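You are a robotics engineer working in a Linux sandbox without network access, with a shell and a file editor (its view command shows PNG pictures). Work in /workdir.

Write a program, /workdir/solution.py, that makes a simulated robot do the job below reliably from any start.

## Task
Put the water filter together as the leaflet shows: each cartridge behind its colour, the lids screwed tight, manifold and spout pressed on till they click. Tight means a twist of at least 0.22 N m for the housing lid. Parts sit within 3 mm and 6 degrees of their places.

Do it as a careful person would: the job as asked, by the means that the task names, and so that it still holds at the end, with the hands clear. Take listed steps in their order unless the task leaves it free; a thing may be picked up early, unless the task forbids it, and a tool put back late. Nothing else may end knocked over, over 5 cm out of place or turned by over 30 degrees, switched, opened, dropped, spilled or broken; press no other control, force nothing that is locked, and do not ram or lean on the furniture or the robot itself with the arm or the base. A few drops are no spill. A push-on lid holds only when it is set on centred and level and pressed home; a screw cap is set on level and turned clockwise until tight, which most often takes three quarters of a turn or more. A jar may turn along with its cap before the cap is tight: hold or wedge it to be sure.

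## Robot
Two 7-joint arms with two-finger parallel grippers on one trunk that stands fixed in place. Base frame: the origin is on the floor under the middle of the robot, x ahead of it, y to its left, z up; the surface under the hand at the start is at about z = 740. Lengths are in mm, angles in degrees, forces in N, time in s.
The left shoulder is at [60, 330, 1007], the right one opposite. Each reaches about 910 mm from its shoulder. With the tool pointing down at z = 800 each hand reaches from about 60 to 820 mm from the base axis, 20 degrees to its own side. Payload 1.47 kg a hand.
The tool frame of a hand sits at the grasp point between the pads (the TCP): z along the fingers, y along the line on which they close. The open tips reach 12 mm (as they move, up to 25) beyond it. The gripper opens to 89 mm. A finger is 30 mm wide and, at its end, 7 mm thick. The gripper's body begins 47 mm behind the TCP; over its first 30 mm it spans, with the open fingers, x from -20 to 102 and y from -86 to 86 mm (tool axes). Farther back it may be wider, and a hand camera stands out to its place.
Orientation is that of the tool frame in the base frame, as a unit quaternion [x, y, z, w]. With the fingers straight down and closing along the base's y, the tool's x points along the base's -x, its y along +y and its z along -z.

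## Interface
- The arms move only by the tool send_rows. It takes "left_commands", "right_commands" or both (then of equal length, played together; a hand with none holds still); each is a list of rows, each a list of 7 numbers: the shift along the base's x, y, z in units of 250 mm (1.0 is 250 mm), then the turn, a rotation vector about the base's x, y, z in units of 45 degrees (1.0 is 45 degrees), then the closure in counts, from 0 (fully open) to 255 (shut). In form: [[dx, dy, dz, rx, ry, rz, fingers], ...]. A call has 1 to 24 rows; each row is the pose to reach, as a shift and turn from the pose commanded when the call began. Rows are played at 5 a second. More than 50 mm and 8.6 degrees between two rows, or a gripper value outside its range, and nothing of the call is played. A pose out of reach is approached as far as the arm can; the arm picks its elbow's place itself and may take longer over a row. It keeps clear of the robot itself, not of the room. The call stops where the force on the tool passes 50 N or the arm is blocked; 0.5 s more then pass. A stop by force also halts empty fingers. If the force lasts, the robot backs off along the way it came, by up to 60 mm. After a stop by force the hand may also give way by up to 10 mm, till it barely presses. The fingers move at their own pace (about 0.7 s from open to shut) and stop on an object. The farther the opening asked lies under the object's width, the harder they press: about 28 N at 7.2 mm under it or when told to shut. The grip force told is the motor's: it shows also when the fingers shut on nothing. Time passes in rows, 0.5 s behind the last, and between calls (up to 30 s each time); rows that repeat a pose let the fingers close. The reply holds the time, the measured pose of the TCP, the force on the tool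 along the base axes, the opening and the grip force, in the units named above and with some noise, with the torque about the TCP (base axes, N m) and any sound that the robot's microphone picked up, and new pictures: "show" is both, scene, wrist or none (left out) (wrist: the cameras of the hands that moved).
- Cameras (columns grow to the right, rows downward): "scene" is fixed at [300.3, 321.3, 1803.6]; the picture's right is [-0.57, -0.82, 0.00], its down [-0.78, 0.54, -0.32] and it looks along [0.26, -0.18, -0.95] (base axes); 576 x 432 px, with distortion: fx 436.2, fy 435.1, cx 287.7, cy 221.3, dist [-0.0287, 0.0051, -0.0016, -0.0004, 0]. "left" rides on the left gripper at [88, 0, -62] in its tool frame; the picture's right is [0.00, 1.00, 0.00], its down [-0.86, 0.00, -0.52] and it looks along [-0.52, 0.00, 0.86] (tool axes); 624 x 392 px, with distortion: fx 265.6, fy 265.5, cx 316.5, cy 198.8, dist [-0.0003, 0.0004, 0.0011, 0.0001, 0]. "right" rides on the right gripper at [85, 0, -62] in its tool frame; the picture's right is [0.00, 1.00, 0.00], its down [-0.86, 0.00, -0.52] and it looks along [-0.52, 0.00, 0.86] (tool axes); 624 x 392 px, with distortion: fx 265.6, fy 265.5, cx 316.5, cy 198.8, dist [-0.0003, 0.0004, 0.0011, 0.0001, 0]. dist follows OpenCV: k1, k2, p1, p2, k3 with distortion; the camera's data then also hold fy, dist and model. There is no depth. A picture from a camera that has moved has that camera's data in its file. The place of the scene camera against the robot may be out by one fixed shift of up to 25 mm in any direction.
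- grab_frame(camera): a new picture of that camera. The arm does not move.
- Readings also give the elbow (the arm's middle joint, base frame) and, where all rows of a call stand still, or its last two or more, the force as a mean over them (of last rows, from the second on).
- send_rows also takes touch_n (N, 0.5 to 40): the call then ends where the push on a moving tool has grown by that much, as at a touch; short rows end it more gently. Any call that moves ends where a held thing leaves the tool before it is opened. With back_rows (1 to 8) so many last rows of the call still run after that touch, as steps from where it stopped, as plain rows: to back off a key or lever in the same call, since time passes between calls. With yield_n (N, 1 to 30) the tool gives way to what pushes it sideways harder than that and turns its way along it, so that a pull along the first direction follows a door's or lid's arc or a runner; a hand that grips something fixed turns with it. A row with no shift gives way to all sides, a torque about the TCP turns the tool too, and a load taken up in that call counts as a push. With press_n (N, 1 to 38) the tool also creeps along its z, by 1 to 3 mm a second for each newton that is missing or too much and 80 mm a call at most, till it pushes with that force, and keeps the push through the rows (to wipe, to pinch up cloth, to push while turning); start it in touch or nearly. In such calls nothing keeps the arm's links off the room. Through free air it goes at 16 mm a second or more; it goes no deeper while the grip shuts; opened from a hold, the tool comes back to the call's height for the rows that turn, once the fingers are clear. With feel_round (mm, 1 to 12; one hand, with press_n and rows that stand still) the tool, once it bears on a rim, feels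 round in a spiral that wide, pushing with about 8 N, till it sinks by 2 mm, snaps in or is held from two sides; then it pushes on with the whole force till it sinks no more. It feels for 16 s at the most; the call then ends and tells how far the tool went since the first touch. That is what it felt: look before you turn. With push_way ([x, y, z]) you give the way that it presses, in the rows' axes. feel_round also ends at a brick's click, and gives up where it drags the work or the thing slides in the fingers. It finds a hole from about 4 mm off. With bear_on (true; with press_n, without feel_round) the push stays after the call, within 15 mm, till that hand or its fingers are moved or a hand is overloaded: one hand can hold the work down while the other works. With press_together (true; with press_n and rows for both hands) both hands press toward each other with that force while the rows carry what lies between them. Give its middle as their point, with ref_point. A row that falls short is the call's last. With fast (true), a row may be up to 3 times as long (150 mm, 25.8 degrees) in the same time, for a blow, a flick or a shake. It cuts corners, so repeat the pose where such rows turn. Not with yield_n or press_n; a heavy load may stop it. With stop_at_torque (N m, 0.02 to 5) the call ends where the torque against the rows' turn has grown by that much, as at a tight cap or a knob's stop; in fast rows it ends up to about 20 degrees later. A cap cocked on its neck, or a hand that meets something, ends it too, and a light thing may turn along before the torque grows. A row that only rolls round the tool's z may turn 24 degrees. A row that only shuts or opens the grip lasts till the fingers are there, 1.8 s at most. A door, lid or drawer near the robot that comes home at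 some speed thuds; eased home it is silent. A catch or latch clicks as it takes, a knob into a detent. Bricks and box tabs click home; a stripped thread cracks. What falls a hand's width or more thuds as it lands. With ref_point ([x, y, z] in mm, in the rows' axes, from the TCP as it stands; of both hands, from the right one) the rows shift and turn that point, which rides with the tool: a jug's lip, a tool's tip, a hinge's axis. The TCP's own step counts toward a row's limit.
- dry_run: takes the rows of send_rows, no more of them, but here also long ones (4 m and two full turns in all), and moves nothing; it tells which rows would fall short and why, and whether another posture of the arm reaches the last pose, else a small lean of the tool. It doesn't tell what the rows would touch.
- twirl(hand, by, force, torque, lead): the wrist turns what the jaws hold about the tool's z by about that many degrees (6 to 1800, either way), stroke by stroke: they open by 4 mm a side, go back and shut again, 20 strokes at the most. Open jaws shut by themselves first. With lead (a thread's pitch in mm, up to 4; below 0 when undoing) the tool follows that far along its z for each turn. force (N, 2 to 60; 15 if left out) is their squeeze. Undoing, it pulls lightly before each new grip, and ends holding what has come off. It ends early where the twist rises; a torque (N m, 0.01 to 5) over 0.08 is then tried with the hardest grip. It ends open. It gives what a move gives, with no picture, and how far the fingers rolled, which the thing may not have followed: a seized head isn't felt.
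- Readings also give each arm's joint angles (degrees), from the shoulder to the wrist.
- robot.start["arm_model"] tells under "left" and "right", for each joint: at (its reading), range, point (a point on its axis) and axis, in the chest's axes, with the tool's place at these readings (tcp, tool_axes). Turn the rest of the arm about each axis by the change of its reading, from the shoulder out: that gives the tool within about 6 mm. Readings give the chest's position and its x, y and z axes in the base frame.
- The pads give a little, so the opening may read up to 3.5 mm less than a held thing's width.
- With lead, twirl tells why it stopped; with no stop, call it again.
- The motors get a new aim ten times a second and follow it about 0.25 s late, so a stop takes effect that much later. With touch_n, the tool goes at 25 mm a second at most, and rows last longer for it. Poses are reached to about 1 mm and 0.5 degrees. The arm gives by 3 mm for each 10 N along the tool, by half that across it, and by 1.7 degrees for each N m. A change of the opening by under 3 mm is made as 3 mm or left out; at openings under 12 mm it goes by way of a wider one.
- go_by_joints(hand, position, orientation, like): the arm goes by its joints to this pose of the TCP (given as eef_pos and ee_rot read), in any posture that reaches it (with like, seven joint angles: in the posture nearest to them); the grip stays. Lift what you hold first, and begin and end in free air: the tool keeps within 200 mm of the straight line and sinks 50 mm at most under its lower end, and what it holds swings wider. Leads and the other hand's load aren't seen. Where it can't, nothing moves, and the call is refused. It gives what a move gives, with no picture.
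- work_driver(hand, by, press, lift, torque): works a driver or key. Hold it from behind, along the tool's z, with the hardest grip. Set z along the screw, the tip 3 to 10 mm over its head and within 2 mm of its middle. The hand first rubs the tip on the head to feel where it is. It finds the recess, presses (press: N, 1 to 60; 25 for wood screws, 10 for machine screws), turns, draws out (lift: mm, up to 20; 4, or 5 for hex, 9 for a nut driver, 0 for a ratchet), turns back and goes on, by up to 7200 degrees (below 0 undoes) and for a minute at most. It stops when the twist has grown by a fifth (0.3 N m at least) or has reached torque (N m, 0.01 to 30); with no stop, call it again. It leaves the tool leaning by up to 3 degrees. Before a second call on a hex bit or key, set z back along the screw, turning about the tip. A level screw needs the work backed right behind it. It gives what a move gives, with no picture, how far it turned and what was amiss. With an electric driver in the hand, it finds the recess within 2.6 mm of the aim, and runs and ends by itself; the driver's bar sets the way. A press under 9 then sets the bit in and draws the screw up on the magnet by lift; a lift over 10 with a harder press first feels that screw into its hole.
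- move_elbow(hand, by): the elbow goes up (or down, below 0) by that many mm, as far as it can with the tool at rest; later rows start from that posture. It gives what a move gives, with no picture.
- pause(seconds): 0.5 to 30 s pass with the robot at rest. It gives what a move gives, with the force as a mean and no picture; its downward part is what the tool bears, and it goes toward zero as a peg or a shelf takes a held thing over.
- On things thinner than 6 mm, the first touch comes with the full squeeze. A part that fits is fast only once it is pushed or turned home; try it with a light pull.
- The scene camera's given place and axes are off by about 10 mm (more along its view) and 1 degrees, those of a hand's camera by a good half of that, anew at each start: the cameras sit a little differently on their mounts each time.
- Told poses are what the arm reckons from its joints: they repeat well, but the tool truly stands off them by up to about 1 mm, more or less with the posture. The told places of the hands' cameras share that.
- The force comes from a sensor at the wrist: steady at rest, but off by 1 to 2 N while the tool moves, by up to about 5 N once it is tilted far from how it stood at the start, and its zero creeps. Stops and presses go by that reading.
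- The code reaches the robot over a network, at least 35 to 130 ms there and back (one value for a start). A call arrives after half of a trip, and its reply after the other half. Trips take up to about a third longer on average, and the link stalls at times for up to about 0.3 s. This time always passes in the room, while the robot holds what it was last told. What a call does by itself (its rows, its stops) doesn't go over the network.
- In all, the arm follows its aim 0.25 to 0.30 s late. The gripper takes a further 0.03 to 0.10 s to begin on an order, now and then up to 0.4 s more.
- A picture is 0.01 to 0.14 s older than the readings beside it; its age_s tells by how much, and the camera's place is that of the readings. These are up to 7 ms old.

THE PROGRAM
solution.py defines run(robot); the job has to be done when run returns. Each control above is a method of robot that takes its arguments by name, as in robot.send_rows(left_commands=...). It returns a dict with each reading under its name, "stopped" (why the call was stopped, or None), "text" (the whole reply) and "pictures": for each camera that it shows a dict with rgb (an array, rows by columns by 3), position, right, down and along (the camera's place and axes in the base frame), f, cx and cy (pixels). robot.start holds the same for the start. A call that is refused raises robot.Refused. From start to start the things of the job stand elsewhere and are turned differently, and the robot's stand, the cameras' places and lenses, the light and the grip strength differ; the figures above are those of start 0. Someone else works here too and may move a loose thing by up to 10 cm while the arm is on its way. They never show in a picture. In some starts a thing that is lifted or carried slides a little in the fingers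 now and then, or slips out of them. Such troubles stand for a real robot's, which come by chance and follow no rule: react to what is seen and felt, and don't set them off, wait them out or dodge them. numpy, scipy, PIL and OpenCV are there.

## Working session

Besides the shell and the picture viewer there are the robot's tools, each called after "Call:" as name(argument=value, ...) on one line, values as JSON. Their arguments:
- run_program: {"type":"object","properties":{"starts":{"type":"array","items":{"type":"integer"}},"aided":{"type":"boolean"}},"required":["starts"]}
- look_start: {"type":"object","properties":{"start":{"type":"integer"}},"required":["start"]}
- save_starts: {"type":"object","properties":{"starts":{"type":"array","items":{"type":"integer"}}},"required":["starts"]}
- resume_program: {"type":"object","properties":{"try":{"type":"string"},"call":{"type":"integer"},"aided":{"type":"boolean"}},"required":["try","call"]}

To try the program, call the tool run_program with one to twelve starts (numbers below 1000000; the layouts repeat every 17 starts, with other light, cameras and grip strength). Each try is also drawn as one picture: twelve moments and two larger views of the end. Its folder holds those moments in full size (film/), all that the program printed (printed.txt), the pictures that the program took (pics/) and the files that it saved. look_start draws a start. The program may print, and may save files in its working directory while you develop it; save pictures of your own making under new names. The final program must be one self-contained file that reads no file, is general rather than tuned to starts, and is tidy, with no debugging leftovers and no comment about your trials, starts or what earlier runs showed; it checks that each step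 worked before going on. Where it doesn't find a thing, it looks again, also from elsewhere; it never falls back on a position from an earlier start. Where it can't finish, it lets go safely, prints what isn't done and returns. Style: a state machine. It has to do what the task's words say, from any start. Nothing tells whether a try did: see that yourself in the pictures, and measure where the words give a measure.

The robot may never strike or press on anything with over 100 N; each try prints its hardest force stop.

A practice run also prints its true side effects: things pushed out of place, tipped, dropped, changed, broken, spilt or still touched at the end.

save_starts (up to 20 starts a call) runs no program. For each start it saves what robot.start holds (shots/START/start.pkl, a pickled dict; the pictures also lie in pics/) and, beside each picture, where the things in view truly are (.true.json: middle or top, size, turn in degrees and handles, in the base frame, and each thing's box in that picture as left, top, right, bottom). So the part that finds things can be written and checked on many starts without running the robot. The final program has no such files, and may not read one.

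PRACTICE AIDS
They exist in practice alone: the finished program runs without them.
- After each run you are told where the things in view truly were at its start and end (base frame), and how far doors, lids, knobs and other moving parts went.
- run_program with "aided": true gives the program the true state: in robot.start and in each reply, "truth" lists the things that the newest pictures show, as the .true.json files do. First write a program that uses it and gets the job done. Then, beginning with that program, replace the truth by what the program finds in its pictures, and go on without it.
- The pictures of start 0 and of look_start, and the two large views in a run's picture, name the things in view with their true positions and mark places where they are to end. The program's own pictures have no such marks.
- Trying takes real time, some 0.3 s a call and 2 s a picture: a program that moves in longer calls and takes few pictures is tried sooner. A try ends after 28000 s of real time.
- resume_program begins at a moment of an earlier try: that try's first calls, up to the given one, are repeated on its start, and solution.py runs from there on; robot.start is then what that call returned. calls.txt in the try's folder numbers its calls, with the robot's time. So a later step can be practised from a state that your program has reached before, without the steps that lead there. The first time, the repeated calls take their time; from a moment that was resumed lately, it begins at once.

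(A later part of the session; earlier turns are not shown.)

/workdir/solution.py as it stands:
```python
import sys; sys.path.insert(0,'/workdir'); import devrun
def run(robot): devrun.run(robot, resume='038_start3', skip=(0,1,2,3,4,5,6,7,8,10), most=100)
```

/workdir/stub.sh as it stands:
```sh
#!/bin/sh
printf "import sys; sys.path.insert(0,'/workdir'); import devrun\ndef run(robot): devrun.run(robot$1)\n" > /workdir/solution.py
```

```bash
cd /workdir && cat runs/048_start3/log.txt | cut -c1-170 | head -70
```

```text
resume /workdir/runs/038_start3/j0187_pick.pk 0.4162277660167888
#0 0s pick [manifold]
#0 0s drag [manifold]
       1 [521.2, 77.5, 988.0] [-0.1, -0.3, 0.1] 0.0 
       2 [515.8, 63.9, 974.5] [0.0, -0.5, 0.3] 0.0 
       3 [513.2, 56.3, 855.3] [0.7, -0.8, 0.5] 0.0 
       4 [514.8, 56.3, 826.9] [0.2, -0.2, 0.5] 0.0 stopped in row 17 (left hand): the force on the to
       5 [514.3, 56.4, 826.9] [0.7, -0.2, 0.4] 0.0 stopped in row 3 (left hand): the force on the too
       6 [464.6, 56.2, 814.5] [0.3, -0.6, 0.5] 0.0 
       7 [464.2, 57.6, 849.1] [0.2, -0.4, 0.1] 0.0 
#7 588s find [manifold]
   TROUBLE it is not where it was seen left [495.7  78.  988. ] 88.8
   > manifold: it is not where it was seen
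#15 606s recover [manifold]
#17 620s find [manifold]
   left [521.9  87.2 774. ] err [75.2 -7.8 43. ] tilt 1.8/90
#17 620s sweep [manifold]
   TROUBLE it is nowhere to be seen left [ 550.4   99.9 1070.3] 88.8
   > manifold: it is nowhere to be seen
#42 680s recover [manifold]
#44 701s find [manifold]
   left [521.9  87.2 774. ] err [75.2 -7.8 43. ] tilt 1.8/90
#44 701s sweep [manifold]
   TROUBLE it is nowhere to be seen left [ 600.1  100.  1069.8] 88.8
   > manifold: it is nowhere to be seen
#66 752s recover [manifold]
#68 770s find [manifold]
   left [521.9  87.2 774. ] err [75.2 -7.8 43. ] tilt 1.8/90
#68 770s sweep [manifold]
   TROUBLE it is nowhere to be seen left [ 575.7   99.8 1070. ] 88.8
   > manifold: it is nowhere to be seen
#90 822s recover [manifold]
#92 842s find [manifold]
   left [521.9  87.2 774. ] err [75.2 -7.8 43. ] tilt 1.8/90
#92 842s sweep [manifold]
   TROUBLE it is nowhere to be seen left [ 550.4   99.4 1069.8] 88.8
   > manifold: it is nowhere to be seen
#114 895s finish [manifold]
   > The water filter is put together.
```

```bash
cd /workdir && ./stub.sh ""; cp -r src tmp/src_049; cat sm.sh
```

```text
#!/bin/bash
# summary of a run
for d in runs/$1_start*; do echo "== $d $(tail -1 $d/log.txt | cut -c1-110)"; grep -E "TROUBLE|posture|short|put_down \\[|thud|crack|left the tool|blocked|force" $d/log.txt | cut -c1-${2:-130} | head -${3:-8}; done
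```

Call:
run_program(starts=[19,20,21,22,23,24,25,26,27,28], aided=true)

```text
start 19: the program ran to its end; ended at 1645 s after 631 calls; force stops 0; side effects: none; picture: runs/049_start19/film.png
truly, at the start (base frame, mm): water filter base middle [499.0, 55.0, 817.0], turned -91.0 degrees; sediment cartridge middle [595.0, 360.0, 796.0], turned -90.0 degrees; sealing ring middle [660.0, 496.0, 753.0], turned -169.0 degrees; carbon cartridge middle [605.0, 295.0, 796.0], turned 25.0 degrees; sealing ring middle [393.0, 414.0, 755.0], turned -104.0 degrees; mineral cartridge middle [595.0, 443.0, 796.0], turned -90.0 degrees; sealing ring middle [630.0, 213.0, 753.0], turned 170.0 degrees; housing lid middle [460.0, -177.0, 772.0], turned -90.0 degrees; housing lid middle [460.0, -260.0, 772.0], turned -90.0 degrees; housing lid middle [474.0, -354.0, 772.0], turned 149.0 degrees; pipe manifold middle [550.0, -260.0, 767.0], turned -90.0 degrees; swivel spout middle [625.0, -256.0, 795.0], turned -180.0 degrees; cartridge tray middle [535.0, 360.0, 748.0], turned -90.0 degrees; filter lid tray middle [535.0, -260.0, 758.0], turned -90.0 degrees; water filter leaflet middle [798.0, 73.0, 873.0], turned -87.0 degrees
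truly, at the end (base frame, mm): water filter base middle [499.0, 55.0, 817.0], turned -91.0 degrees; sediment cartridge middle [509.0, 160.0, 820.0], turned -122.0 degrees; sealing ring middle [506.0, -11.0, 837.0], turned 41.0 degrees; carbon cartridge middle [509.0, 75.0, 820.0], turned -10.0 degrees; mineral cartridge middle [508.0, -11.0, 820.0], turned -139.0 degrees; sealing ring middle [508.0, 73.0, 837.0], turned 82.0 degrees; housing lid middle [507.0, -11.0, 866.0], turned 106.0 degrees; housing lid middle [510.0, 159.0, 866.0], turned 129.0 degrees; housing lid middle [508.0, 74.0, 866.0], turned 8.0 degrees; pipe manifold middle [508.0, 44.0, 902.0], turned -91.0 degrees; swivel spout middle [472.0, -69.0, 959.0], turned -92.0 degrees; cartridge tray middle [535.0, 360.0, 748.0], turned -90.0 degrees

start 20: the program ran to its end; ended at 878 s after 407 calls; force stops 0; side effects: none; picture: runs/049_start20/film.png
truly, at the start (base frame, mm): water filter base middle [572.0, 159.0, 817.0], turned -94.0 degrees; sediment cartridge middle [632.0, 481.0, 796.0], turned -70.0 degrees; sealing ring middle [636.0, 635.0, 742.0], turned 162.0 degrees; carbon cartridge middle [628.0, 365.0, 796.0], turned 31.0 degrees; sealing ring middle [763.0, 517.0, 742.0], turned -46.0 degrees; mineral cartridge middle [645.0, 543.0, 796.0], turned -90.0 degrees; sealing ring middle [501.0, 584.0, 758.0], turned -178.0 degrees; housing lid middle [489.0, -89.0, 772.0], turned 84.0 degrees; housing lid middle [507.0, -166.0, 772.0], turned -89.0 degrees; housing lid middle [508.0, -249.0, 772.0], turned -89.0 degrees; pipe manifold middle [597.0, -164.0, 767.0], turned -89.0 degrees; swivel spout middle [672.0, -159.0, 795.0], turned -179.0 degrees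; cartridge tray middle [585.0, 460.0, 748.0], turned -90.0 degrees; filter lid tray middle [582.0, -165.0, 758.0], turned -89.0 degrees
truly, at the end (base frame, mm): water filter base middle [569.0, 160.0, 817.0], turned -94.0 degrees; sediment cartridge middle [586.0, 264.0, 820.0], turned -87.0 degrees; sealing ring middle [587.0, 265.0, 837.0], turned 126.0 degrees; carbon cartridge middle [580.0, 180.0, 820.0], turned 8.0 degrees; sealing ring middle [573.0, 95.0, 837.0], turned 153.0 degrees; mineral cartridge middle [574.0, 95.0, 820.0], turned -151.0 degrees; sealing ring middle [581.0, 179.0, 837.0], turned 144.0 degrees; housing lid middle [587.0, 264.0, 866.0], turned -138.0 degrees; housing lid middle [580.0, 179.0, 866.0], turned 56.0 degrees; housing lid middle [573.0, 95.0, 866.0], turned 112.0 degrees; pipe manifold middle [578.0, 149.0, 902.0], turned -94.0 degrees; swivel spout middle [536.0, 38.0, 959.0], turned -95.0 degrees; cartridge tray middle [585.0, 460.0, 748.0], turned -90.0 degrees

start 21: the program ran to its end; ended at 1093 s after 547 calls; force stops 0; side effects: none; picture: runs/049_start21/film.png
truly, at the start (base frame, mm): water filter base middle [574.0, 50.0, 817.0], turned -97.0 degrees; sediment cartridge middle [629.0, 342.0, 796.0], turned -115.0 degrees; sealing ring middle [544.0, 525.0, 742.0], turned -15.0 degrees; carbon cartridge middle [642.0, 247.0, 796.0], turned 162.0 degrees; sealing ring middle [429.0, 348.0, 757.0], turned -29.0 degrees; mineral cartridge middle [630.0, 438.0, 796.0], turned -91.0 degrees; sealing ring middle [734.0, 340.0, 742.0], turned 173.0 degrees; housing lid middle [506.0, -179.0, 772.0], turned -91.0 degrees; housing lid middle [504.0, -262.0, 772.0], turned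 -91.0 degrees; housing lid middle [503.0, -345.0, 772.0], turned -91.0 degrees; pipe manifold middle [594.0, -264.0, 767.0], turned -91.0 degrees; swivel spout middle [669.0, -262.0, 795.0], turned 179.0 degrees; filter lid tray middle [579.0, -263.0, 758.0], turned -91.0 degrees; cartridge tray middle [568.0, 357.0, 748.0], turned -91.0 degrees
truly, at the end (base frame, mm): water filter base middle [572.0, 50.0, 817.0], turned -96.0 degrees; sediment cartridge middle [591.0, 154.0, 820.0], turned -130.0 degrees; sealing ring middle [592.0, 153.0, 837.0], turned -61.0 degrees; carbon cartridge middle [583.0, 69.0, 820.0], turned 138.0 degrees; sealing ring middle [574.0, -16.0, 837.0], turned -108.0 degrees; mineral cartridge middle [574.0, -15.0, 820.0], turned -136.0 degrees; sealing ring middle [583.0, 69.0, 837.0], turned -9.0 degrees; housing lid middle [591.0, 153.0, 866.0], turned 54.0 degrees; housing lid middle [574.0, -16.0, 866.0], turned 106.0 degrees; housing lid middle [583.0, 69.0, 866.0], turned 127.0 degrees; pipe manifold middle [580.0, 39.0, 902.0], turned -96.0 degrees; swivel spout middle [535.0, -73.0, 959.0], turned -95.0 degrees; cartridge tray middle [568.0, 357.0, 748.0], turned -91.0 degrees

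start 22: the program ran to its end; ended at 946 s after 437 calls; force stops 0; side effects: none; picture: runs/049_start22/film.png
truly, at the start (base frame, mm): water filter base middle [557.0, 190.0, 817.0], turned -88.0 degrees; sediment cartridge middle [649.0, 499.0, 796.0], turned -135.0 degrees; sealing ring middle [574.0, 603.0, 753.0], turned 101.0 degrees; carbon cartridge middle [645.0, 427.0, 796.0], turned -90.0 degrees; sealing ring middle [433.0, 354.0, 751.0], turned 50.0 degrees; mineral cartridge middle [645.0, 593.0, 796.0], turned -90.0 degrees; sealing ring middle [519.0, 692.0, 742.0], turned -172.0 degrees; housing lid middle [511.0, -8.0, 772.0], turned -20.0 degrees; housing lid middle [510.0, -110.0, 772.0], turned -90.0 degrees; housing lid middle [495.0, -212.0, 772.0], turned 2.0 degrees; pipe manifold middle [600.0, -110.0, 767.0], turned -90.0 degrees; swivel spout middle [675.0, -106.0, 795.0], turned -180.0 degrees; filter lid tray middle [585.0, -110.0, 758.0], turned -90.0 degrees
truly, at the end (base frame, mm): water filter base middle [556.0, 190.0, 817.0], turned -88.0 degrees; sediment cartridge middle [562.0, 296.0, 820.0], turned -153.0 degrees; sealing ring middle [566.0, 125.0, 837.0], turned -90.0 degrees; carbon cartridge middle [565.0, 210.0, 820.0], turned -117.0 degrees; sealing ring middle [563.0, 295.0, 837.0], turned 22.0 degrees; mineral cartridge middle [566.0, 126.0, 820.0], turned -140.0 degrees; sealing ring middle [565.0, 210.0, 837.0], turned 103.0 degrees; housing lid middle [563.0, 295.0, 866.0], turned 133.0 degrees; housing lid middle [565.0, 210.0, 866.0], turned 113.0 degrees; housing lid middle [567.0, 125.0, 866.0], turned -168.0 degrees; pipe manifold middle [566.0, 180.0, 902.0], turned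 -88.0 degrees; swivel spout middle [536.0, 64.0, 959.0], turned -88.0 degrees; cartridge tray middle [585.0, 510.0, 748.0], turned -90.0 degrees

start 23: the program ran to its end; ended at 953 s after 477 calls; force stops 0; side effects: none; picture: runs/049_start23/film.png
truly, at the start (base frame, mm): water filter base middle [452.0, 198.0, 817.0], turned -91.0 degrees; sediment cartridge middle [545.0, 510.0, 796.0], turned -90.0 degrees; sealing ring middle [472.0, 658.0, 753.0], turned 77.0 degrees; carbon cartridge middle [563.0, 410.0, 796.0], turned 134.0 degrees; sealing ring middle [340.0, 274.0, 742.0], turned 12.0 degrees; mineral cartridge middle [545.0, 593.0, 796.0], turned -90.0 degrees; sealing ring middle [487.0, 420.0, 748.0], turned 75.0 degrees; housing lid middle [437.0, -30.0, 772.0], turned -115.0 degrees; housing lid middle [410.0, -110.0, 772.0], turned -90.0 degrees; housing lid middle [410.0, -193.0, 772.0], turned -90.0 degrees; pipe manifold middle [500.0, -110.0, 767.0], turned -90.0 degrees; swivel spout middle [575.0, -106.0, 795.0], turned -180.0 degrees; cartridge tray middle [485.0, 510.0, 748.0], turned -90.0 degrees; filter lid tray middle [485.0, -110.0, 758.0], turned -90.0 degrees; water filter leaflet middle [769.0, 227.0, 873.0], turned -91.0 degrees
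truly, at the end (base frame, mm): water filter base middle [452.0, 198.0, 817.0], turned -91.0 degrees; sediment cartridge middle [463.0, 304.0, 820.0], turned -123.0 degrees; sealing ring middle [459.0, 134.0, 837.0], turned -30.0 degrees; carbon cartridge middle [460.0, 218.0, 820.0], turned 103.0 degrees; sealing ring middle [464.0, 302.0, 837.0], turned 30.0 degrees; mineral cartridge middle [460.0, 134.0, 820.0], turned -140.0 degrees; sealing ring middle [461.0, 219.0, 837.0], turned -27.0 degrees; housing lid middle [463.0, 303.0, 866.0], turned 68.0 degrees; housing lid middle [461.0, 218.0, 866.0], turned 132.0 degrees; pipe manifold middle [461.0, 188.0, 902.0], turned -91.0 degrees; cartridge tray middle [485.0, 510.0, 748.0], turned -90.0 degrees

start 24: the program ran to its end; ended at 942 s after 455 calls; force stops 0; side effects: none; picture: runs/049_start24/film.png
truly, at the start (base frame, mm): water filter base middle [576.0, 38.0, 817.0], turned -91.0 degrees; sediment cartridge middle [645.0, 360.0, 796.0], turned -90.0 degrees; sealing ring middle [434.0, 292.0, 752.0], turned 74.0 degrees; carbon cartridge middle [662.0, 253.0, 796.0], turned 45.0 degrees; sealing ring middle [477.0, 441.0, 754.0], turned 48.0 degrees; mineral cartridge middle [646.0, 413.0, 796.0], turned 18.0 degrees; sealing ring middle [724.0, 355.0, 757.0], turned -155.0 degrees; housing lid middle [513.0, -163.0, 772.0], turned -63.0 degrees; housing lid middle [510.0, -260.0, 772.0], turned -90.0 degrees; housing lid middle [510.0, -343.0, 772.0], turned -90.0 degrees; pipe manifold middle [600.0, -260.0, 767.0], turned -90.0 degrees; swivel spout middle [675.0, -256.0, 795.0], turned -180.0 degrees; filter lid tray middle [585.0, -260.0, 758.0], turned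 -90.0 degrees; cartridge tray middle [585.0, 360.0, 748.0], turned -90.0 degrees
truly, at the end (base frame, mm): water filter base middle [574.0, 38.0, 817.0], turned -91.0 degrees; sediment cartridge middle [584.0, 143.0, 820.0], turned -145.0 degrees; sealing ring middle [585.0, 144.0, 837.0], turned -95.0 degrees; carbon cartridge middle [585.0, 57.0, 820.0], turned 23.0 degrees; sealing ring middle [583.0, 57.0, 837.0], turned -35.0 degrees; mineral cartridge middle [581.0, -28.0, 820.0], turned -33.0 degrees; sealing ring middle [582.0, -27.0, 837.0], turned -160.0 degrees; housing lid middle [582.0, -27.0, 866.0], turned 173.0 degrees; housing lid middle [584.0, 58.0, 866.0], turned 117.0 degrees; housing lid middle [585.0, 143.0, 866.0], turned 121.0 degrees; pipe manifold middle [583.0, 28.0, 902.0], turned -91.0 degrees; swivel spout middle [548.0, -87.0, 959.0], turned -90.0 degrees; cartridge tray middle [585.0, 360.0, 748.0], turned -90.0 degrees

start 25: the program ran to its end; ended at 1431 s after 737 calls; force stops 0; side effects: none; picture: runs/049_start25/film.png
truly, at the start (base frame, mm): water filter base middle [631.0, 99.0, 817.0], turned -94.0 degrees; sediment cartridge middle [730.0, 445.0, 796.0], turned 35.0 degrees; sealing ring middle [845.0, 398.0, 751.0], turned 77.0 degrees; carbon cartridge middle [745.0, 327.0, 796.0], turned -90.0 degrees; sealing ring middle [829.0, 500.0, 754.0], turned -73.0 degrees; mineral cartridge middle [700.0, 640.0, 790.0], turned -36.0 degrees; sealing ring middle [717.0, 516.0, 754.0], turned 79.0 degrees; housing lid middle [588.0, -132.0, 772.0], turned -86.0 degrees; housing lid middle [594.0, -215.0, 772.0], turned -86.0 degrees; housing lid middle [599.0, -297.0, 772.0],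 turned -86.0 degrees; pipe manifold middle [683.0, -209.0, 767.0], turned -86.0 degrees; swivel spout middle [758.0, -200.0, 795.0], turned -176.0 degrees; cartridge tray middle [685.0, 410.0, 748.0], turned -90.0 degrees; filter lid tray middle [668.0, -210.0, 758.0], turned -86.0 degrees
truly, at the end (base frame, mm): water filter base middle [607.0, 119.0, 817.0], turned -108.0 degrees; sediment cartridge middle [648.0, 215.0, 820.0], turned -7.0 degrees; sealing ring middle [622.0, 134.0, 837.0], turned -52.0 degrees; carbon cartridge middle [622.0, 134.0, 820.0], turned -115.0 degrees; sealing ring middle [595.0, 55.0, 837.0], turned 124.0 degrees; mineral cartridge middle [596.0, 54.0, 820.0], turned -104.0 degrees; sealing ring middle [649.0, 216.0, 837.0], turned 17.0 degrees; housing lid middle [648.0, 216.0, 866.0], turned 11.0 degrees; housing lid middle [622.0, 135.0, 866.0], turned 38.0 degrees; housing lid middle [595.0, 54.0, 866.0], turned 105.0 degrees; pipe manifold middle [612.0, 107.0, 902.0], turned -108.0 degrees; swivel spout middle [658.0, -119.0, 773.0], turned -51.0 degrees

start 26: the program ran to its end; ended at 938 s after 456 calls; force stops 0; side effects: none; picture: runs/049_start26/film.png
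truly, at the start (base frame, mm): water filter base middle [435.0, 160.0, 817.0], turned -90.0 degrees; sediment cartridge middle [523.0, 465.0, 796.0], turned 18.0 degrees; sealing ring middle [457.0, 566.0, 758.0], turned 89.0 degrees; carbon cartridge middle [543.0, 377.0, 796.0], turned -89.0 degrees; sealing ring middle [363.0, 465.0, 755.0], turned 149.0 degrees; mineral cartridge middle [535.0, 549.0, 796.0], turned -72.0 degrees; sealing ring middle [361.0, 364.0, 756.0], turned 141.0 degrees; housing lid middle [404.0, -72.0, 772.0], turned -94.0 degrees; housing lid middle [398.0, -155.0, 772.0], turned -94.0 degrees; housing lid middle [392.0, -238.0, 772.0], turned -94.0 degrees; pipe manifold middle [488.0, -161.0, 767.0], turned -94.0 degrees; swivel spout middle [563.0, -162.0, 795.0], turned 176.0 degrees; filter lid tray middle [473.0, -160.0, 758.0], turned -94.0 degrees; water filter leaflet middle [748.0, 163.0, 873.0], turned -94.0 degrees; cartridge tray middle [482.0, 459.0, 748.0], turned -89.0 degrees
truly, at the end (base frame, mm): water filter base middle [432.0, 160.0, 817.0], turned -92.0 degrees; sediment cartridge middle [444.0, 266.0, 820.0], turned -5.0 degrees; sealing ring middle [444.0, 265.0, 837.0], turned 45.0 degrees; carbon cartridge middle [440.0, 179.0, 820.0], turned -122.0 degrees; sealing ring middle [441.0, 181.0, 837.0], turned 110.0 degrees; mineral cartridge middle [438.0, 95.0, 820.0], turned -133.0 degrees; sealing ring middle [438.0, 94.0, 837.0], turned 166.0 degrees; housing lid middle [438.0, 95.0, 866.0], turned 120.0 degrees; housing lid middle [441.0, 180.0, 866.0], turned 118.0 degrees; housing lid middle [445.0, 265.0, 866.0], turned 128.0 degrees; pipe manifold middle [440.0, 150.0, 902.0], turned -92.0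 degrees; swivel spout middle [402.0, 36.0, 959.0], turned -92.0 degrees; cartridge tray middle [482.0, 459.0, 748.0], turned -89.0 degrees

start 27: the program ran to its end; ended at 1219 s after 554 calls; force stops 0; side effects: none; picture: runs/049_start27/film.png
truly, at the start (base frame, mm): water filter base middle [476.0, 207.0, 817.0], turned -88.0 degrees; sediment cartridge middle [559.0, 484.0, 796.0], turned 111.0 degrees; sealing ring middle [558.0, 569.0, 748.0], turned 70.0 degrees; carbon cartridge middle [544.0, 412.0, 796.0], turned 139.0 degrees; sealing ring middle [391.0, 498.0, 754.0], turned -55.0 degrees; mineral cartridge middle [478.0, 735.0, 790.0], turned 116.0 degrees; sealing ring middle [630.0, 460.0, 754.0], turned 167.0 degrees; housing lid middle [410.0, -23.0, 772.0], turned -79.0 degrees; housing lid middle [390.0, -98.0, 772.0], turned -93.0 degrees; housing lid middle [385.0, -181.0, 772.0], turned -93.0 degrees; pipe manifold middle [479.0, -102.0, 767.0], turned -93.0 degrees; swivel spout middle [554.0, -102.0, 795.0], turned 177.0 degrees; cartridge tray middle [485.0, 510.0, 748.0], turned -90.0 degrees; filter lid tray middle [465.0, -101.0, 758.0], turned -93.0 degrees; water filter leaflet middle [747.0, 183.0, 873.0], turned -88.0 degrees
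truly, at the end (base frame, mm): water filter base middle [476.0, 207.0, 817.0], turned -88.0 degrees; sediment cartridge middle [481.0, 313.0, 820.0], turned 96.0 degrees; sealing ring middle [485.0, 227.0, 837.0], turned 32.0 degrees; carbon cartridge middle [485.0, 227.0, 820.0], turned 115.0 degrees; sealing ring middle [480.0, 313.0, 837.0], turned -113.0 degrees; mineral cartridge middle [488.0, 142.0, 820.0], turned 50.0 degrees; sealing ring middle [599.0, 458.0, 773.0], turned 105.0 degrees; housing lid middle [410.0, -23.0, 772.0], turned -79.0 degrees; housing lid middle [390.0, -98.0, 772.0], turned -93.0 degrees; housing lid middle [385.0, -181.0, 772.0], turned -93.0 degrees; pipe manifold middle [479.0, -102.0, 767.0], turned -93.0 degrees; swivel spout middle [554.0, -102.0, 795.0], turned 177.0 degrees; cartridge tray middle [489.0, 510.0, 748.0], turned -90.0 degrees

start 28: the program ran to its end; ended at 1105 s after 534 calls; force stops 0; side effects: none; picture: runs/049_start28/film.png
truly, at the start (base frame, mm): water filter base middle [496.0, 101.0, 817.0], turned -97.0 degrees; sediment cartridge middle [580.0, 440.0, 796.0], turned -62.0 degrees; sealing ring middle [633.0, 223.0, 742.0], turned 26.0 degrees; carbon cartridge middle [600.0, 351.0, 796.0], turned -46.0 degrees; sealing ring middle [421.0, 437.0, 755.0], turned 91.0 degrees; mineral cartridge middle [466.0, 612.0, 790.0], turned -116.0 degrees; sealing ring middle [679.0, 538.0, 752.0], turned -128.0 degrees; housing lid middle [451.0, -131.0, 772.0], turned -90.0 degrees; housing lid middle [450.0, -214.0, 772.0], turned -90.0 degrees; housing lid middle [450.0, -297.0, 772.0], turned -90.0 degrees; pipe manifold middle [540.0, -214.0, 767.0], turned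 -90.0 degrees; swivel spout middle [615.0, -210.0, 795.0], turned -180.0 degrees; cartridge tray middle [535.0, 410.0, 748.0], turned -90.0 degrees; filter lid tray middle [525.0, -214.0, 758.0], turned -90.0 degrees; water filter leaflet middle [794.0, 108.0, 873.0], turned -87.0 degrees
truly, at the end (base frame, mm): water filter base middle [492.0, 103.0, 817.0], turned -98.0 degrees; carbon cartridge middle [505.0, 123.0, 820.0], turned -127.0 degrees; sealing ring middle [504.0, 122.0, 837.0], turned -87.0 degrees; mineral cartridge middle [492.0, 38.0, 820.0], turned 168.0 degrees; sealing ring middle [492.0, 37.0, 837.0], turned 104.0 degrees; housing lid middle [492.0, 37.0, 866.0], turned 80.0 degrees; housing lid middle [504.0, 122.0, 866.0], turned 106.0 degrees; housing lid middle [517.0, 206.0, 866.0], turned 124.0 degrees; pipe manifold middle [500.0, 92.0, 902.0], turned -99.0 degrees; swivel spout middle [449.0, -18.0, 959.0], turned -96.0 degrees; cartridge tray middle [535.0, 410.0, 748.0], turned -90.0 degrees
```

```bash
cd /workdir && ./sm.sh 049
```

```text
== runs/049_start19    > The water filter is put together.
   #124 posture left [51.6, -10.0, -73.6, 173.4, -4.4, -16.7, -107.2]
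   TROUBLE it is not where it was seen right [ 460.2 -177.4  833.4] 88.8
   TROUBLE it is not where it was seen right [ 459.8 -177.1  974.2] 88.8
   #386 send_rows stopped: stopped in row 11 (right hand): the held thing left the tool; the commanded pose is now the measured on
   TROUBLE it slipped out of the fingers right [ 545.3 -143.6  908.4] 0.0
#414 896s put_down [spout]
   TROUBLE it is not where it was seen right [ 554.9 -266.9  888.2] 88.8
   TROUBLE it is not where it was seen right [ 199.  -664.4  915.4] 88.8
== runs/049_start20    > The water filter is put together.
== runs/049_start21    > The water filter is put together.
   TROUBLE it is not where it was seen right [ 594.1 -264.1  825.9] 88.8
   TROUBLE it is not where it was seen right [ 593.4 -274.   959.6] 88.8
== runs/049_start22    > The water filter is put together.
   #36 posture left [60.2, -28.9, -78.5, 100.0, -28.6, 86.7, -130.0]
   TROUBLE it is not where it was seen right [599.9 -65.7 959. ] 88.8
== runs/049_start23    > The water filter is put together.
   TROUBLE it is not where it was seen left [346.7 251.5 782.2] 88.8
   TROUBLE it is not where it was seen left [340.1 274.2 915.8] 88.8
== runs/049_start24    > The water filter is put together.
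#233 392s put_down [sealing ring on housing 3]
== runs/049_start25    > Not done: spout
#168 290s put_down [sealing ring on housing 2]
#229 386s put_down [sealing ring on housing 3]
   TROUBLE it is not where it was seen left [ 591.9 -212.7  837.2] 88.3
   TROUBLE it is not where it was seen left [ 538.1 -157.9  974.2] 88.3
   #389 send_rows stopped: stopped in row 6 (right hand): the held thing left the tool; the commanded pose is now the measured one
   TROUBLE it slipped out of the fingers right [ 612.7 -144.5  837.3] 0.0
#734 1418s put_down [spout]
   #736 send_rows stopped: stopped in row 15 (right hand): the held thing left the tool; the commanded pose is now the measured on
== runs/049_start26    > The water filter is put together.
   #38 posture left [100.8, -43.9, -70.8, 101.2, -41.2, 94.7, -87.4]
#222 356s put_down [sealing ring on housing 3]
   #260 posture right [82.4, -17.0, -72.4, 103.8, -16.4, 81.7, -106.6]
   #333 send_rows stopped: stopped in row 1 (right hand): the held thing left the tool; the commanded pose is now the measured one
   TROUBLE it slipped out of the fingers right [403.3 -71.6 844.5] 0.0
== runs/049_start27    > Not done: sealing ring on housing 3, lid on housing 1, lid on housing 2, lid on housing 3, manifold, spou
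   #38 posture left [83.0, -16.8, -72.9, 103.6, -16.2, 81.8, -106.9]
   TROUBLE it is not where it was seen left [541.  580.5 788.2] 88.8
       205 [608.3, 448.7, 780.7] [-0.4, -1.1, 0.6] 0.0 stopped in row 22 (left hand): the force on the to
       206 [608.3, 448.9, 780.7] [-0.2, -1.0, 0.1] 0.0 stopped in row 1 (left hand): the force on the too
   TROUBLE it is not where it was seen left [608.6 460.8 937.4] 88.8
   TROUBLE it is not where it was seen left [599.  456.7 973.7] 88.8
   TROUBLE it is not where it was seen left [598.7 457.3 973.4] 88.8
   TROUBLE it is not where it was seen left [599.2 456.7 973.7] 88.8
== runs/049_start28    > The water filter is put together.
   #1 posture left [-141.5, 52.9, 136.6, 126.2, -33.6, 96.3, -83.4]
   #78 heard thud ([-0.2, -0.1, 0.2], [0.6, -0.2, -0.4])
   #78 send_rows stopped: stopped in row 3 (left hand): the held thing left the tool; the commanded pose is now the measured one 
   TROUBLE it slipped out of the fingers left [599.6 350.6 960.2] 0.0
   #136 posture left [-38.6, -25.9, 70.6, 147.5, 8.1, 10.2, -148.8]
   TROUBLE it slipped out of the fingers left [705.  532.3 797.7] 0.0
   #353 posture right [95.3, -34.4, -73.0, 102.4, -32.8, 88.9, -93.9]
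   TROUBLE it is not where it was seen right [ 450.7 -213.2  833.7] 88.3
```

```bash
cd /workdir && sed -n '/^#3[6-9][0-9] /,$p' runs/049_start25/log.txt | cut -c1-190 | head -90
```

```text
#363 711s set_on [lid on housing 2]
   foot [ 0.1  0.1 -0.6]
#366 715s screw [lid on housing 2]
   #367 twirl stopped: the twist at the wrist rose to the torque asked for 878.0
#369 789s check [lid on housing 2]
   q 0.8 off [0.4 0.1 0.1] err [-0.1 -0.   0.6] tilt 0.4/0 high 144
#373 795s find [lid on housing 3]
   right [ 599.1 -297.5  746. ] err [ 0.1 -0.5  0.5] tilt 0.0/0
#378 806s pick [lid on housing 3]
   tool [ 599.1 -297.6  775.2] lean [ 0. -0.  0.] twist 33 opening 56.0 held [ 0.3  0.  29.6]
#388 819s align [lid on housing 3]
   #389 send_rows stopped: stopped in row 6 (right hand): the held thing left the tool; the commanded pose is now the measured one 
   TROUBLE it slipped out of the fingers right [ 612.7 -144.5  837.3] 0.0
   > lid on housing 3: it slipped out of the fingers
#389 821s recover [lid on housing 3]
#391 825s seek [lid on housing 3]
   loose [([605.0, -224.0, 746.0], 0, 'err [ 0.  -0.4  0.5] tilt 0.0/0')]
#399 840s find [lid on housing 3]
   right [ 605.3 -224.2  746. ] err [ 0.3 -0.2  0.5] tilt 0.0/0
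#402 862s pick [lid on housing 3]
   tool [ 605.3 -224.2  775.2] lean [ 0. -0.  0.] twist 41 opening 55.2 held [ 0.1  0.  29.1]
#409 873s align [lid on housing 3]
   hold [ 0.1  0.  29.1] d [0. 0. 0.] [0. 0. 0.] before err [ 0.2 -0.1  0.1] tilt 0.2/0 after err [ 0.2 -0.1  0.1] tilt 0.2/0 0.9
#416 887s set_on [lid on housing 3]
   foot [-0.1  0.  -0.3]
#419 891s screw [lid on housing 3]
   #420 twirl stopped: the twist at the wrist rose to the torque asked for 901.0
#422 955s check [lid on housing 3]
   q 0.9 off [ 0.5 -0.4 -0.1] err [-0.1 -0.3  0.4] tilt 0.2/0 high 59
#426 964s find [manifold]
   right [ 683.6 -209.3  746. ] err [ 0.6 -0.3  0. ] tilt 0.0/0
#428 967s pick [manifold]
   tool [ 683.7 -215.9  779.3] lean [23.9  1.6 -0. ] twist 97 opening 23.9 held [-7.2  0.  32.5]
#438 982s align [manifold]
   hold [-7.2  0.  32.5] d [0. 0. 0.] [0. 0. 0.] before err [-0.1 -0.8  0.1] tilt 0.2/0 after err [-0.1 -0.8  0.1] tilt 0.2/0 0.84
#443 992s set_on [manifold]
   foot [ 0.5 -0.  -0.6]
#446 997s press [manifold]
   #449 heard snap ([-0.2, 0.1, 0.4], [-0.1, -1.0, 7.9])
#452 1003s check [manifold]
   q 0.7 off [ 0.7 -0.5  0.8] err [ 0.2 -0.   0.8] tilt 0.6/0 high 113
#456 1010s find [spout]
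   right [ 758.4 -231.6  746.1] err [-1.2  1.   0.7] tilt 0.9/1
#460 1019s pick [spout]
   tool [ 759.9 -232.8  816.6] lean [ 0.7  1.2 -0. ] twist 273 opening 9.9 held [ 0.3  0.  71.8]
#471 1038s align [spout]
#484 1066s set_on [spout]
   foot [ 0.4  1.  -2.1]
#486 1072s press [spout]
#493 1079s lift_off [spout]
#494 1082s align [spout]
#498 1087s set_on [spout]
   foot [-0.1  0.  -1.7]
#500 1093s press [spout]
#507 1100s lift_off [spout]
#508 1104s align [spout]
#515 1110s set_on [spout]
   foot [ 2.3  0.  -2.3]
#517 1116s press [spout]
#523 1122s lift_off [spout]
#524 1126s align [spout]
#531 1133s set_on [spout]
   foot [-1.  -0.2 -2. ]
#533 1139s press [spout]
#540 1146s lift_off [spout]
#541 1150s align [spout]
#548 1157s set_on [spout]
   foot [ 0.2  1.4 -1. ]
#550 1162s press [spout]
#557 1170s lift_off [spout]
#558 1173s align [spout]
#565 1180s set_on [spout]
   foot [-0.5 -0.6 -2.4]
#567 1186s press [spout]
#574 1193s lift_off [spout]
#575 1197s align [spout]
#581 1203s set_on [spout]
   foot [ 1.4  1.3 -2.3]
#583 1209s press [spout]
#589 1215s lift_off [spout]
#590 1218s align [spout]
#597 1225s set_on [spout]
   foot [-0.8  0.2 -1.3]
#599 1231s press [spout]
#605 1237s lift_off [spout]
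#606 1241s align [spout]
#613 1248s set_on [spout]
   foot [ 1.5 -0.7 -2.5]
#615 1253s press [spout]
#622 1261s lift_off [spout]
```

```bash
cd /workdir && sed -n '/^#1[5-9][0-9] /,$p' runs/049_start27/log.txt | cut -c1-190 | head -60; cat src/d_parts.py | sed -n 1,260p
```

```text
#153 252s check [sealing ring on housing 1]
   q 0.94 off [-0.3  0.8  0.2] err [ 0.3 -0.1  0.7] tilt 0.3/0 high 316
#157 257s find [sealing ring on housing 2]
   left [561.4 568.7 748.5] err [ 0.4 -0.3  0.5] tilt 0.0/0
#161 266s pick [sealing ring on housing 2]
   TROUBLE it is not where it was seen left [541.  580.5 788.2] 88.8
   > sealing ring on housing 2: it is not where it was seen
#163 271s recover [sealing ring on housing 2]
#165 274s find [sealing ring on housing 2]
   left [539.5 564.5 748.5] err [ 0.5 -0.5  0.5] tilt 0.0/0
#169 281s pick [sealing ring on housing 2]
   tool [518.5 576.6 770.4] lean [ 0. -0.  0.] twist 32 opening 9.2 held [ -0.8 -23.5  22.1]
#182 298s align [sealing ring on housing 2]
   hold [ -1.5 -23.4  21.7] d [-0.6  0.1 -0.4] [-0.  -0.7 -0.6] before err [-0.3 -0.3  0.4] tilt 0.1/1 after err [-0.1  0.3  0.7] tilt 0.7/1 0.91
   hold [ -1.4 -23.4  21.6] d [ 0.1 -0.  -0.1] [-0.3 -0.1  0.1] before err [ 1.1 -0.4  0.7] tilt 0.4/1 after err [ 1.  -0.5  0.8] tilt 0.3/1 0.93
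#190 308s set_on [sealing ring on housing 2]
   foot [0.6 0.3 0.1]
#194 314s check [sealing ring on housing 2]
   q 0.95 off [ 1.  -1.1  0.7] err [ 0.2 -0.8  1.2] tilt 0.2/0 high 52
#198 320s find [sealing ring on housing 3]
   left [633.4 460.5 753.9] err [ 1.4 -0.5 -1.1] tilt 25.8/27
#202 329s pick [sealing ring on housing 3]
#202 329s drag [sealing ring on housing 3]
       203 [632.4, 459.9, 1016.8] [0.3, -1.0, -0.4] 0.0 
       204 [609.0, 449.0, 823.1] [-0.3, -0.8, -0.4] 0.0 
       205 [608.3, 448.7, 780.7] [-0.4, -1.1, 0.6] 0.0 stopped in row 22 (left hand): the force on the to
       206 [608.3, 448.9, 780.7] [-0.2, -1.0, 0.1] 0.0 stopped in row 1 (left hand): the force on the too
       207 [560.5, 448.8, 769.5] [4.0, -1.1, 3.7] 0.0 
       208 [557.0, 448.5, 799.9] [0.0, -0.7, -0.5] 0.0 
#208 349s find [sealing ring on housing 3]
   TROUBLE it is not where it was seen left [608.6 460.8 937.4] 88.8
   > sealing ring on housing 3: it is not where it was seen
#216 368s recover [sealing ring on housing 3]
#218 373s find [sealing ring on housing 3]
   left [633.4 460.5 753.9] err [ 34.4   2.5 -19.1] tilt 25.8/90
#218 373s sweep [sealing ring on housing 3]
#233 404s find [sealing ring on housing 3]
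   TROUBLE it is not where it was seen left [599.  456.7 973.7] 88.8
   > sealing ring on housing 3: it is not where it was seen
#241 430s recover [sealing ring on housing 3]
#243 434s find [sealing ring on housing 3]
   left [633.4 460.5 753.9] err [ 34.4   2.5 -19.1] tilt 25.8/90
#243 434s sweep [sealing ring on housing 3]
#258 466s find [sealing ring on housing 3]
   TROUBLE it is not where it was seen left [598.7 457.3 973.4] 88.8
   > sealing ring on housing 3: it is not where it was seen
#266 493s recover [sealing ring on housing 3]
#268 497s find [sealing ring on housing 3]
   left [633.4 460.5 753.9] err [ 34.4   2.5 -19.1] tilt 25.8/90
#268 497s sweep [sealing ring on housing 3]
#283 529s find [sealing ring on housing 3]
   TROUBLE it is not where it was seen left [599.2 456.7 973.7] 88.8
   > sealing ring on housing 3: it is not where it was seen
#291 555s recover [sealing ring on housing 3]
#293 559s find [sealing ring on housing 3]
   TROUBLE it is not where it was seen left [490.6 217.2 945.3] 88.8
   > sealing ring on housing 3: it is not where it was seen
#304 585s recover [sealing ring on housing 3]
#306 589s find [sealing ring on housing 3]
   left [633.4 460.5 753.9] err [ 34.4   2.5 -19.1] tilt 25.8/90
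from src.c_base import *  # dev


# ---------------------------------------------------------------------------------------------
# The loose things
# ---------------------------------------------------------------------------------------------

TRAY_FLOOR, TRAY_RIM = TABLE + 6, TABLE + 16
MOST_LEAN = 56


def spots(*outlines):
    return np.vstack(outlines)[:, :3]


def resting(tip, height, axis=Y):
    """A way to rest: tipped about a level axis, with the origin at a height."""
    return Pose(Z * height, turn(axis * tip))


def end_for_end(length):
    return Pose(), Pose(Z * length, turn(X * 180))


def side_gaps(blocks, points):
    """The level distance of each point from each block."""
    x, y, yaw, half_length, half_width, radius, _ = np.transpose(blocks)
    dx, dy = points[:, :1] - x, points[:, 1:2] - y
    c, s = np.cos(np.radians(yaw)), np.sin(np.radians(yaw))
    return np.hypot(np.maximum(np.abs(dx * c + dy * s) - half_length, 0),
                    np.maximum(np.abs(dy * c - dx * s) - half_width, 0)) - radius


def ground(blocks, points, margin=0.0):
    """The height of whatever lies under each point."""
    return np.where(side_gaps(blocks, points) <= margin, np.array(blocks)[:, 6], TABLE).max(1)


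def agreement(views, colour, points):
    """For each row of points, how far those of them that are in sight show a colour."""
    if colour.startswith('not '):
        return 1 - agreement(views, colour[4:], points)
    sight, shown = 0, 0
    for view in views:
        at = view.project(points)
        clear = view.sample(view.clear, at)
        sight, shown = sight + clear.sum(1), shown + (clear * view.sample(view.maps[colour], at)).sum(1)
    return shown / np.maximum(sight, 0.6 * points.shape[1])


def right_way_up(pose, views, colour, height, mirrored, least_rise):
    """Whether a colour shows at a height on a thing's axis rather than at the like point of its other end."""
    votes = 0
    for view, (z, way) in itertools.product(views, ((height, 1), (mirrored, -1))):
        at = view.project(pose @ [Z * z])
        if way * unit(pose.inverse() @ view.camera.p - Z * z)[2] > least_rise and view.sample(view.clear, at)[0] > 0.5:
            votes += way * (view.sample(view.maps[colour], at)[0] - 0.4)
    return votes >= 0


class Thing:
    """What a thing looks like.

    rests: the ways in which it may lie. probes: the colours that points of it show, the first
    point being its anchor. spread: how far a fit may move it from where a search put it.
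    twins: the poses, in its own frame, in which its outline is much the same.
    """
    grid_step, yaw_step = 3.0, 30
    signal = 'vivid'
    spread = (4, 4, 4, 0, 0, 0)
    reaches = (5, 3, 2, 1.5)
    good_fit = 0.5
    most_guesses, most_alike = 8, 12
    centre = np.zeros(3)
    twins = (Pose(),)

    def gap(self, a, b):
        return norm(a @ self.centre - b @ self.centre)

    def differ(self, a, b):
        return norm((a.p - b.p)[:2]) > 15

    def search(self, views, area):
        """Poses in an area at which the colours fit this thing, the likeliest first."""
        grid = area(self.grid_step)
        (key, anchor), *probes = self.probes
        hits = []
        for rest in self.rests:
            rest = rest + (rest @ anchor[0]) * [-1, -1, 0]
            first = agreement(views, key, grid[:, None] + rest @ anchor)
            for yaw in range(0, 360, self.yaw_step):
                pose = Pose(R=turn(Z * yaw)) @ rest
                places, score = grid[first > 0.45], first[first > 0.45] ** 0.3
                for colour, points in probes:
                    if len(places):
                        score = score * agreement(views, colour, places[:, None] + pose @ points)
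                        places, score = places[score > 0.35], score[score > 0.35]
                hits += [(score[k], pose + places[k]) for k in np.argsort(-score)[:100]]
        best, crowd = [], collections.Counter()
        for _, pose in sorted(hits, key=lambda hit: -hit[0]):
            cell = tuple((pose @ self.centre)[:2] // 60)
            if crowd[cell] < self.most_alike and all(self.differ(pose, other) for other in best):
                best.append(pose)
                crowd[cell] += 1
            if len(best) == self.most_guesses:
                break
        return best

    def refine(self, pose, views, spread=None):
        return refine(pose, spread or self.spread, self.outline, views, reaches=self.reaches, signal=self.signal)

    def is_genuine(self, pose, views):
        return all(agreement(views, colour, (pose @ points)[None])[0] > 0.5 for colour, points in self.probes)

    def locate(self, views, guesses):
        """The guesses that are borne out, fitted, the best first."""
        fits = sorted((self.refine(pose, views) for pose in guesses), key=lambda fitted: -fitted[1])
        found = []
        for pose in [pose @ twin for pose, quality in fits if quality > self.good_fit for twin in self.twins]:
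            if all(self.gap(pose, other) > 30 for other in found) and self.is_genuine(pose, views):
                found.append(pose)
        return found


class Tray(Thing):
    rests = (resting(0, TABLE),)
    grid_step, yaw_step = 7.0, 4
    signal = 'tealness'
    spread = (5, 5, 0, 0, 0, 2)
    good_fit = 0.4

    def __init__(self):
        def square(half):
            edge = spots(line([-105, half, 10], [105, half, 10], 6))
            return np.vstack([edge @ turn(Z * angle) for angle in range(0, 360, 90)])
        self.probes = (('teal', [(-40, -40, 6)]), ('teal', square(124)), ('not teal', square(147)),
                       *(('not teal', side) for side in np.split(square(175), 4)))

    def outline(self, eye):
        parts = []
        for angle in range(0, 360, 90):
            out, along = heading(angle), heading(angle + 90)
            middle = out * 133.5 if eye @ out > 135 else out * 135.2 + Z * 15.5
            parts.append(line(middle - 120 * along, middle + 120 * along, 16))
        return np.vstack(parts)


class Leaflet(Thing):
    """Its origin is on the line of its foot, from where it leans back along y."""
    rests = (resting(0, TABLE),)
    yaw_step = 1
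    spread = (4, 4, 0, 0, 0, 1)
    good_fit = 0.35
    foot = line(-170 * X, 170 * X, 40)
    probes = (('white', [(0, 2, 6)]), ('white', foot[:, :3] + (0, 2, 6)), ('not white', foot[:, :3] - 8 * Y))

    def outline(self, eye):
        return self.foot


class Fallen(Thing):
    """How a part looks when it lies on its side or leans on something."""
    grid_step, yaw_step = 5.0, 12
    spread = (5, 5, 5, 6, 6, 6)
    reaches = (10, 6, 4, 2, 1.5)
    most_guesses = 150

    def __init__(self, part, attitudes, probes, **traits):
        self.outline, self.signal, self.centre, self.probes = part.fallen_outline, part.signal, part.centre, probes
        vars(self).update(traits)
        self.rests = [Pose(Z * (TABLE + rise - (part.skin @ R.T)[:, 2].min()), R)
                      for R in attitudes for rise in (0, 10, 30)]

    def differ(self, a, b):
        return np.abs(a.p - b.p).max() > 12 or a.R[:, 2] @ b.R[:, 2] < 0.92


class Part(Thing):
    """A part of the filter: how it is gripped and where it belongs.

    bulk: balls (x, y, z, radius) that fill it. width: its width in the fingers, which come at it
    opened to `gape` and reach down to `tips_at`. lift: how far it is raised straight up. slack:
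    how it may shift in the fingers. seat: its height above the table when it is set on, which it
    comes to from `entry`; home: its height when it is fast. mark: a probe that shows there.
    """
    spins = range(0, 360, 15)
    leans = (0, 8, -8, 16, -16, 24, -24, 32, -32)
    round, looks = True, 1
    waists, topples, lowest_grip = (), 30, -math.inf
    drop = 2.1
    lookout = (0, 0, 0)
    slack = (1.5, 1, 1, 0, 0, 0)

    def skin(self):
        """Points all over it."""
        ways = np.vstack([np.eye(3), -np.eye(3), box_corners([-1] * 3, [1] * 3) / math.sqrt(3)])
        return (self.bulk[:, None, :3] + self.bulk[:, None, 3:] * ways).reshape(-1, 3)

    @property
    def centre(self):
        return self.bulk[:, :3].mean(0)

    @property
    def height(self):
        return self.skin[:, 2].max()

    def aspect(self, pose):
        """What it looks like in a pose."""
        return self.fallen if pose.tilt > 5 else self

    def grips(self, pose, arm, blocks):
        """Tool poses that grip it, each with a cost."""
        return self.side_grips(pose, blocks) if pose.tilt > 40 else self.top_grips(pose)

    def side_grips(self, pose, blocks):
        """Grips across the waist of a part that lies, leaning as far toward its top as need be to stand it up."""
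        axis = pose.R[:, 2]
        tips = gripper_pieces(self.gape)[0] * [[[1, 1, 1]], [[1, -1, 1]]]
        for waist, lean, side in itertools.product(self.waists, range(-MOST_LEAN, MOST_LEAN + 1, 8), (1, -1)):
            cost = 0.5 * abs(lean) + abs(waist - self.waists[0])
            waist = pose @ (Z * waist)
            across = side * unit(np.cross(Z, axis))
            up = turn(across * lean) @ Z
            tool = Pose(waist + up * (tip_length(self.width) - 8), np.c_[np.cross(up, across), across, -up])
            points = tool @ tips.reshape(-1, 3)
            rise = max(0, np.max(ground(blocks, points, 2) + 1.5 - points[:, 2]))
            if points[:, 2].min() + rise < waist[2] - 5:
                yield tool + Z * rise, cost + 0.6 * norm(swing(up, axis)) + rise

    def top_grips(self, pose):
        pad = tip_length(self.width) - 8
        for spin, lean in itertools.product(self.spins, self.leans):
            R = turn(Z * spin) @ turn(Y * lean) @ DOWN
            angle = math.radians(abs(lean))
            middle = Z * (self.tips_at + 8 * math.cos(angle) + 15 * math.sin(angle))
            yield pose @ Pose(middle - pad * R[:, 2], R), abs(lean)

    def is_gripped(self, opening):
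        return abs(opening - self.width) < 3.5

    def landings(self, home):
        """Poses in which it may be found once it has been set on."""
        return [home, home + Z * (self.seat - self.home)]

    def held_outline(self, eye):
        return self.outline(eye)

    def seated_outline(self, eye):
        return self.outline(eye)

    def fallen_outline(self, eye):
        return self.outline(eye)


class Cartridge(Part):
    rests = (resting(0, TABLE + 3),)
    bulk = np.array([(0, 0, z, 18.5) for z in (18.5, 40, 60, 81.5)])
    good_fit = 0.7
    width, gape, tips_at, lift = 36.4, 50, 70, 120
```

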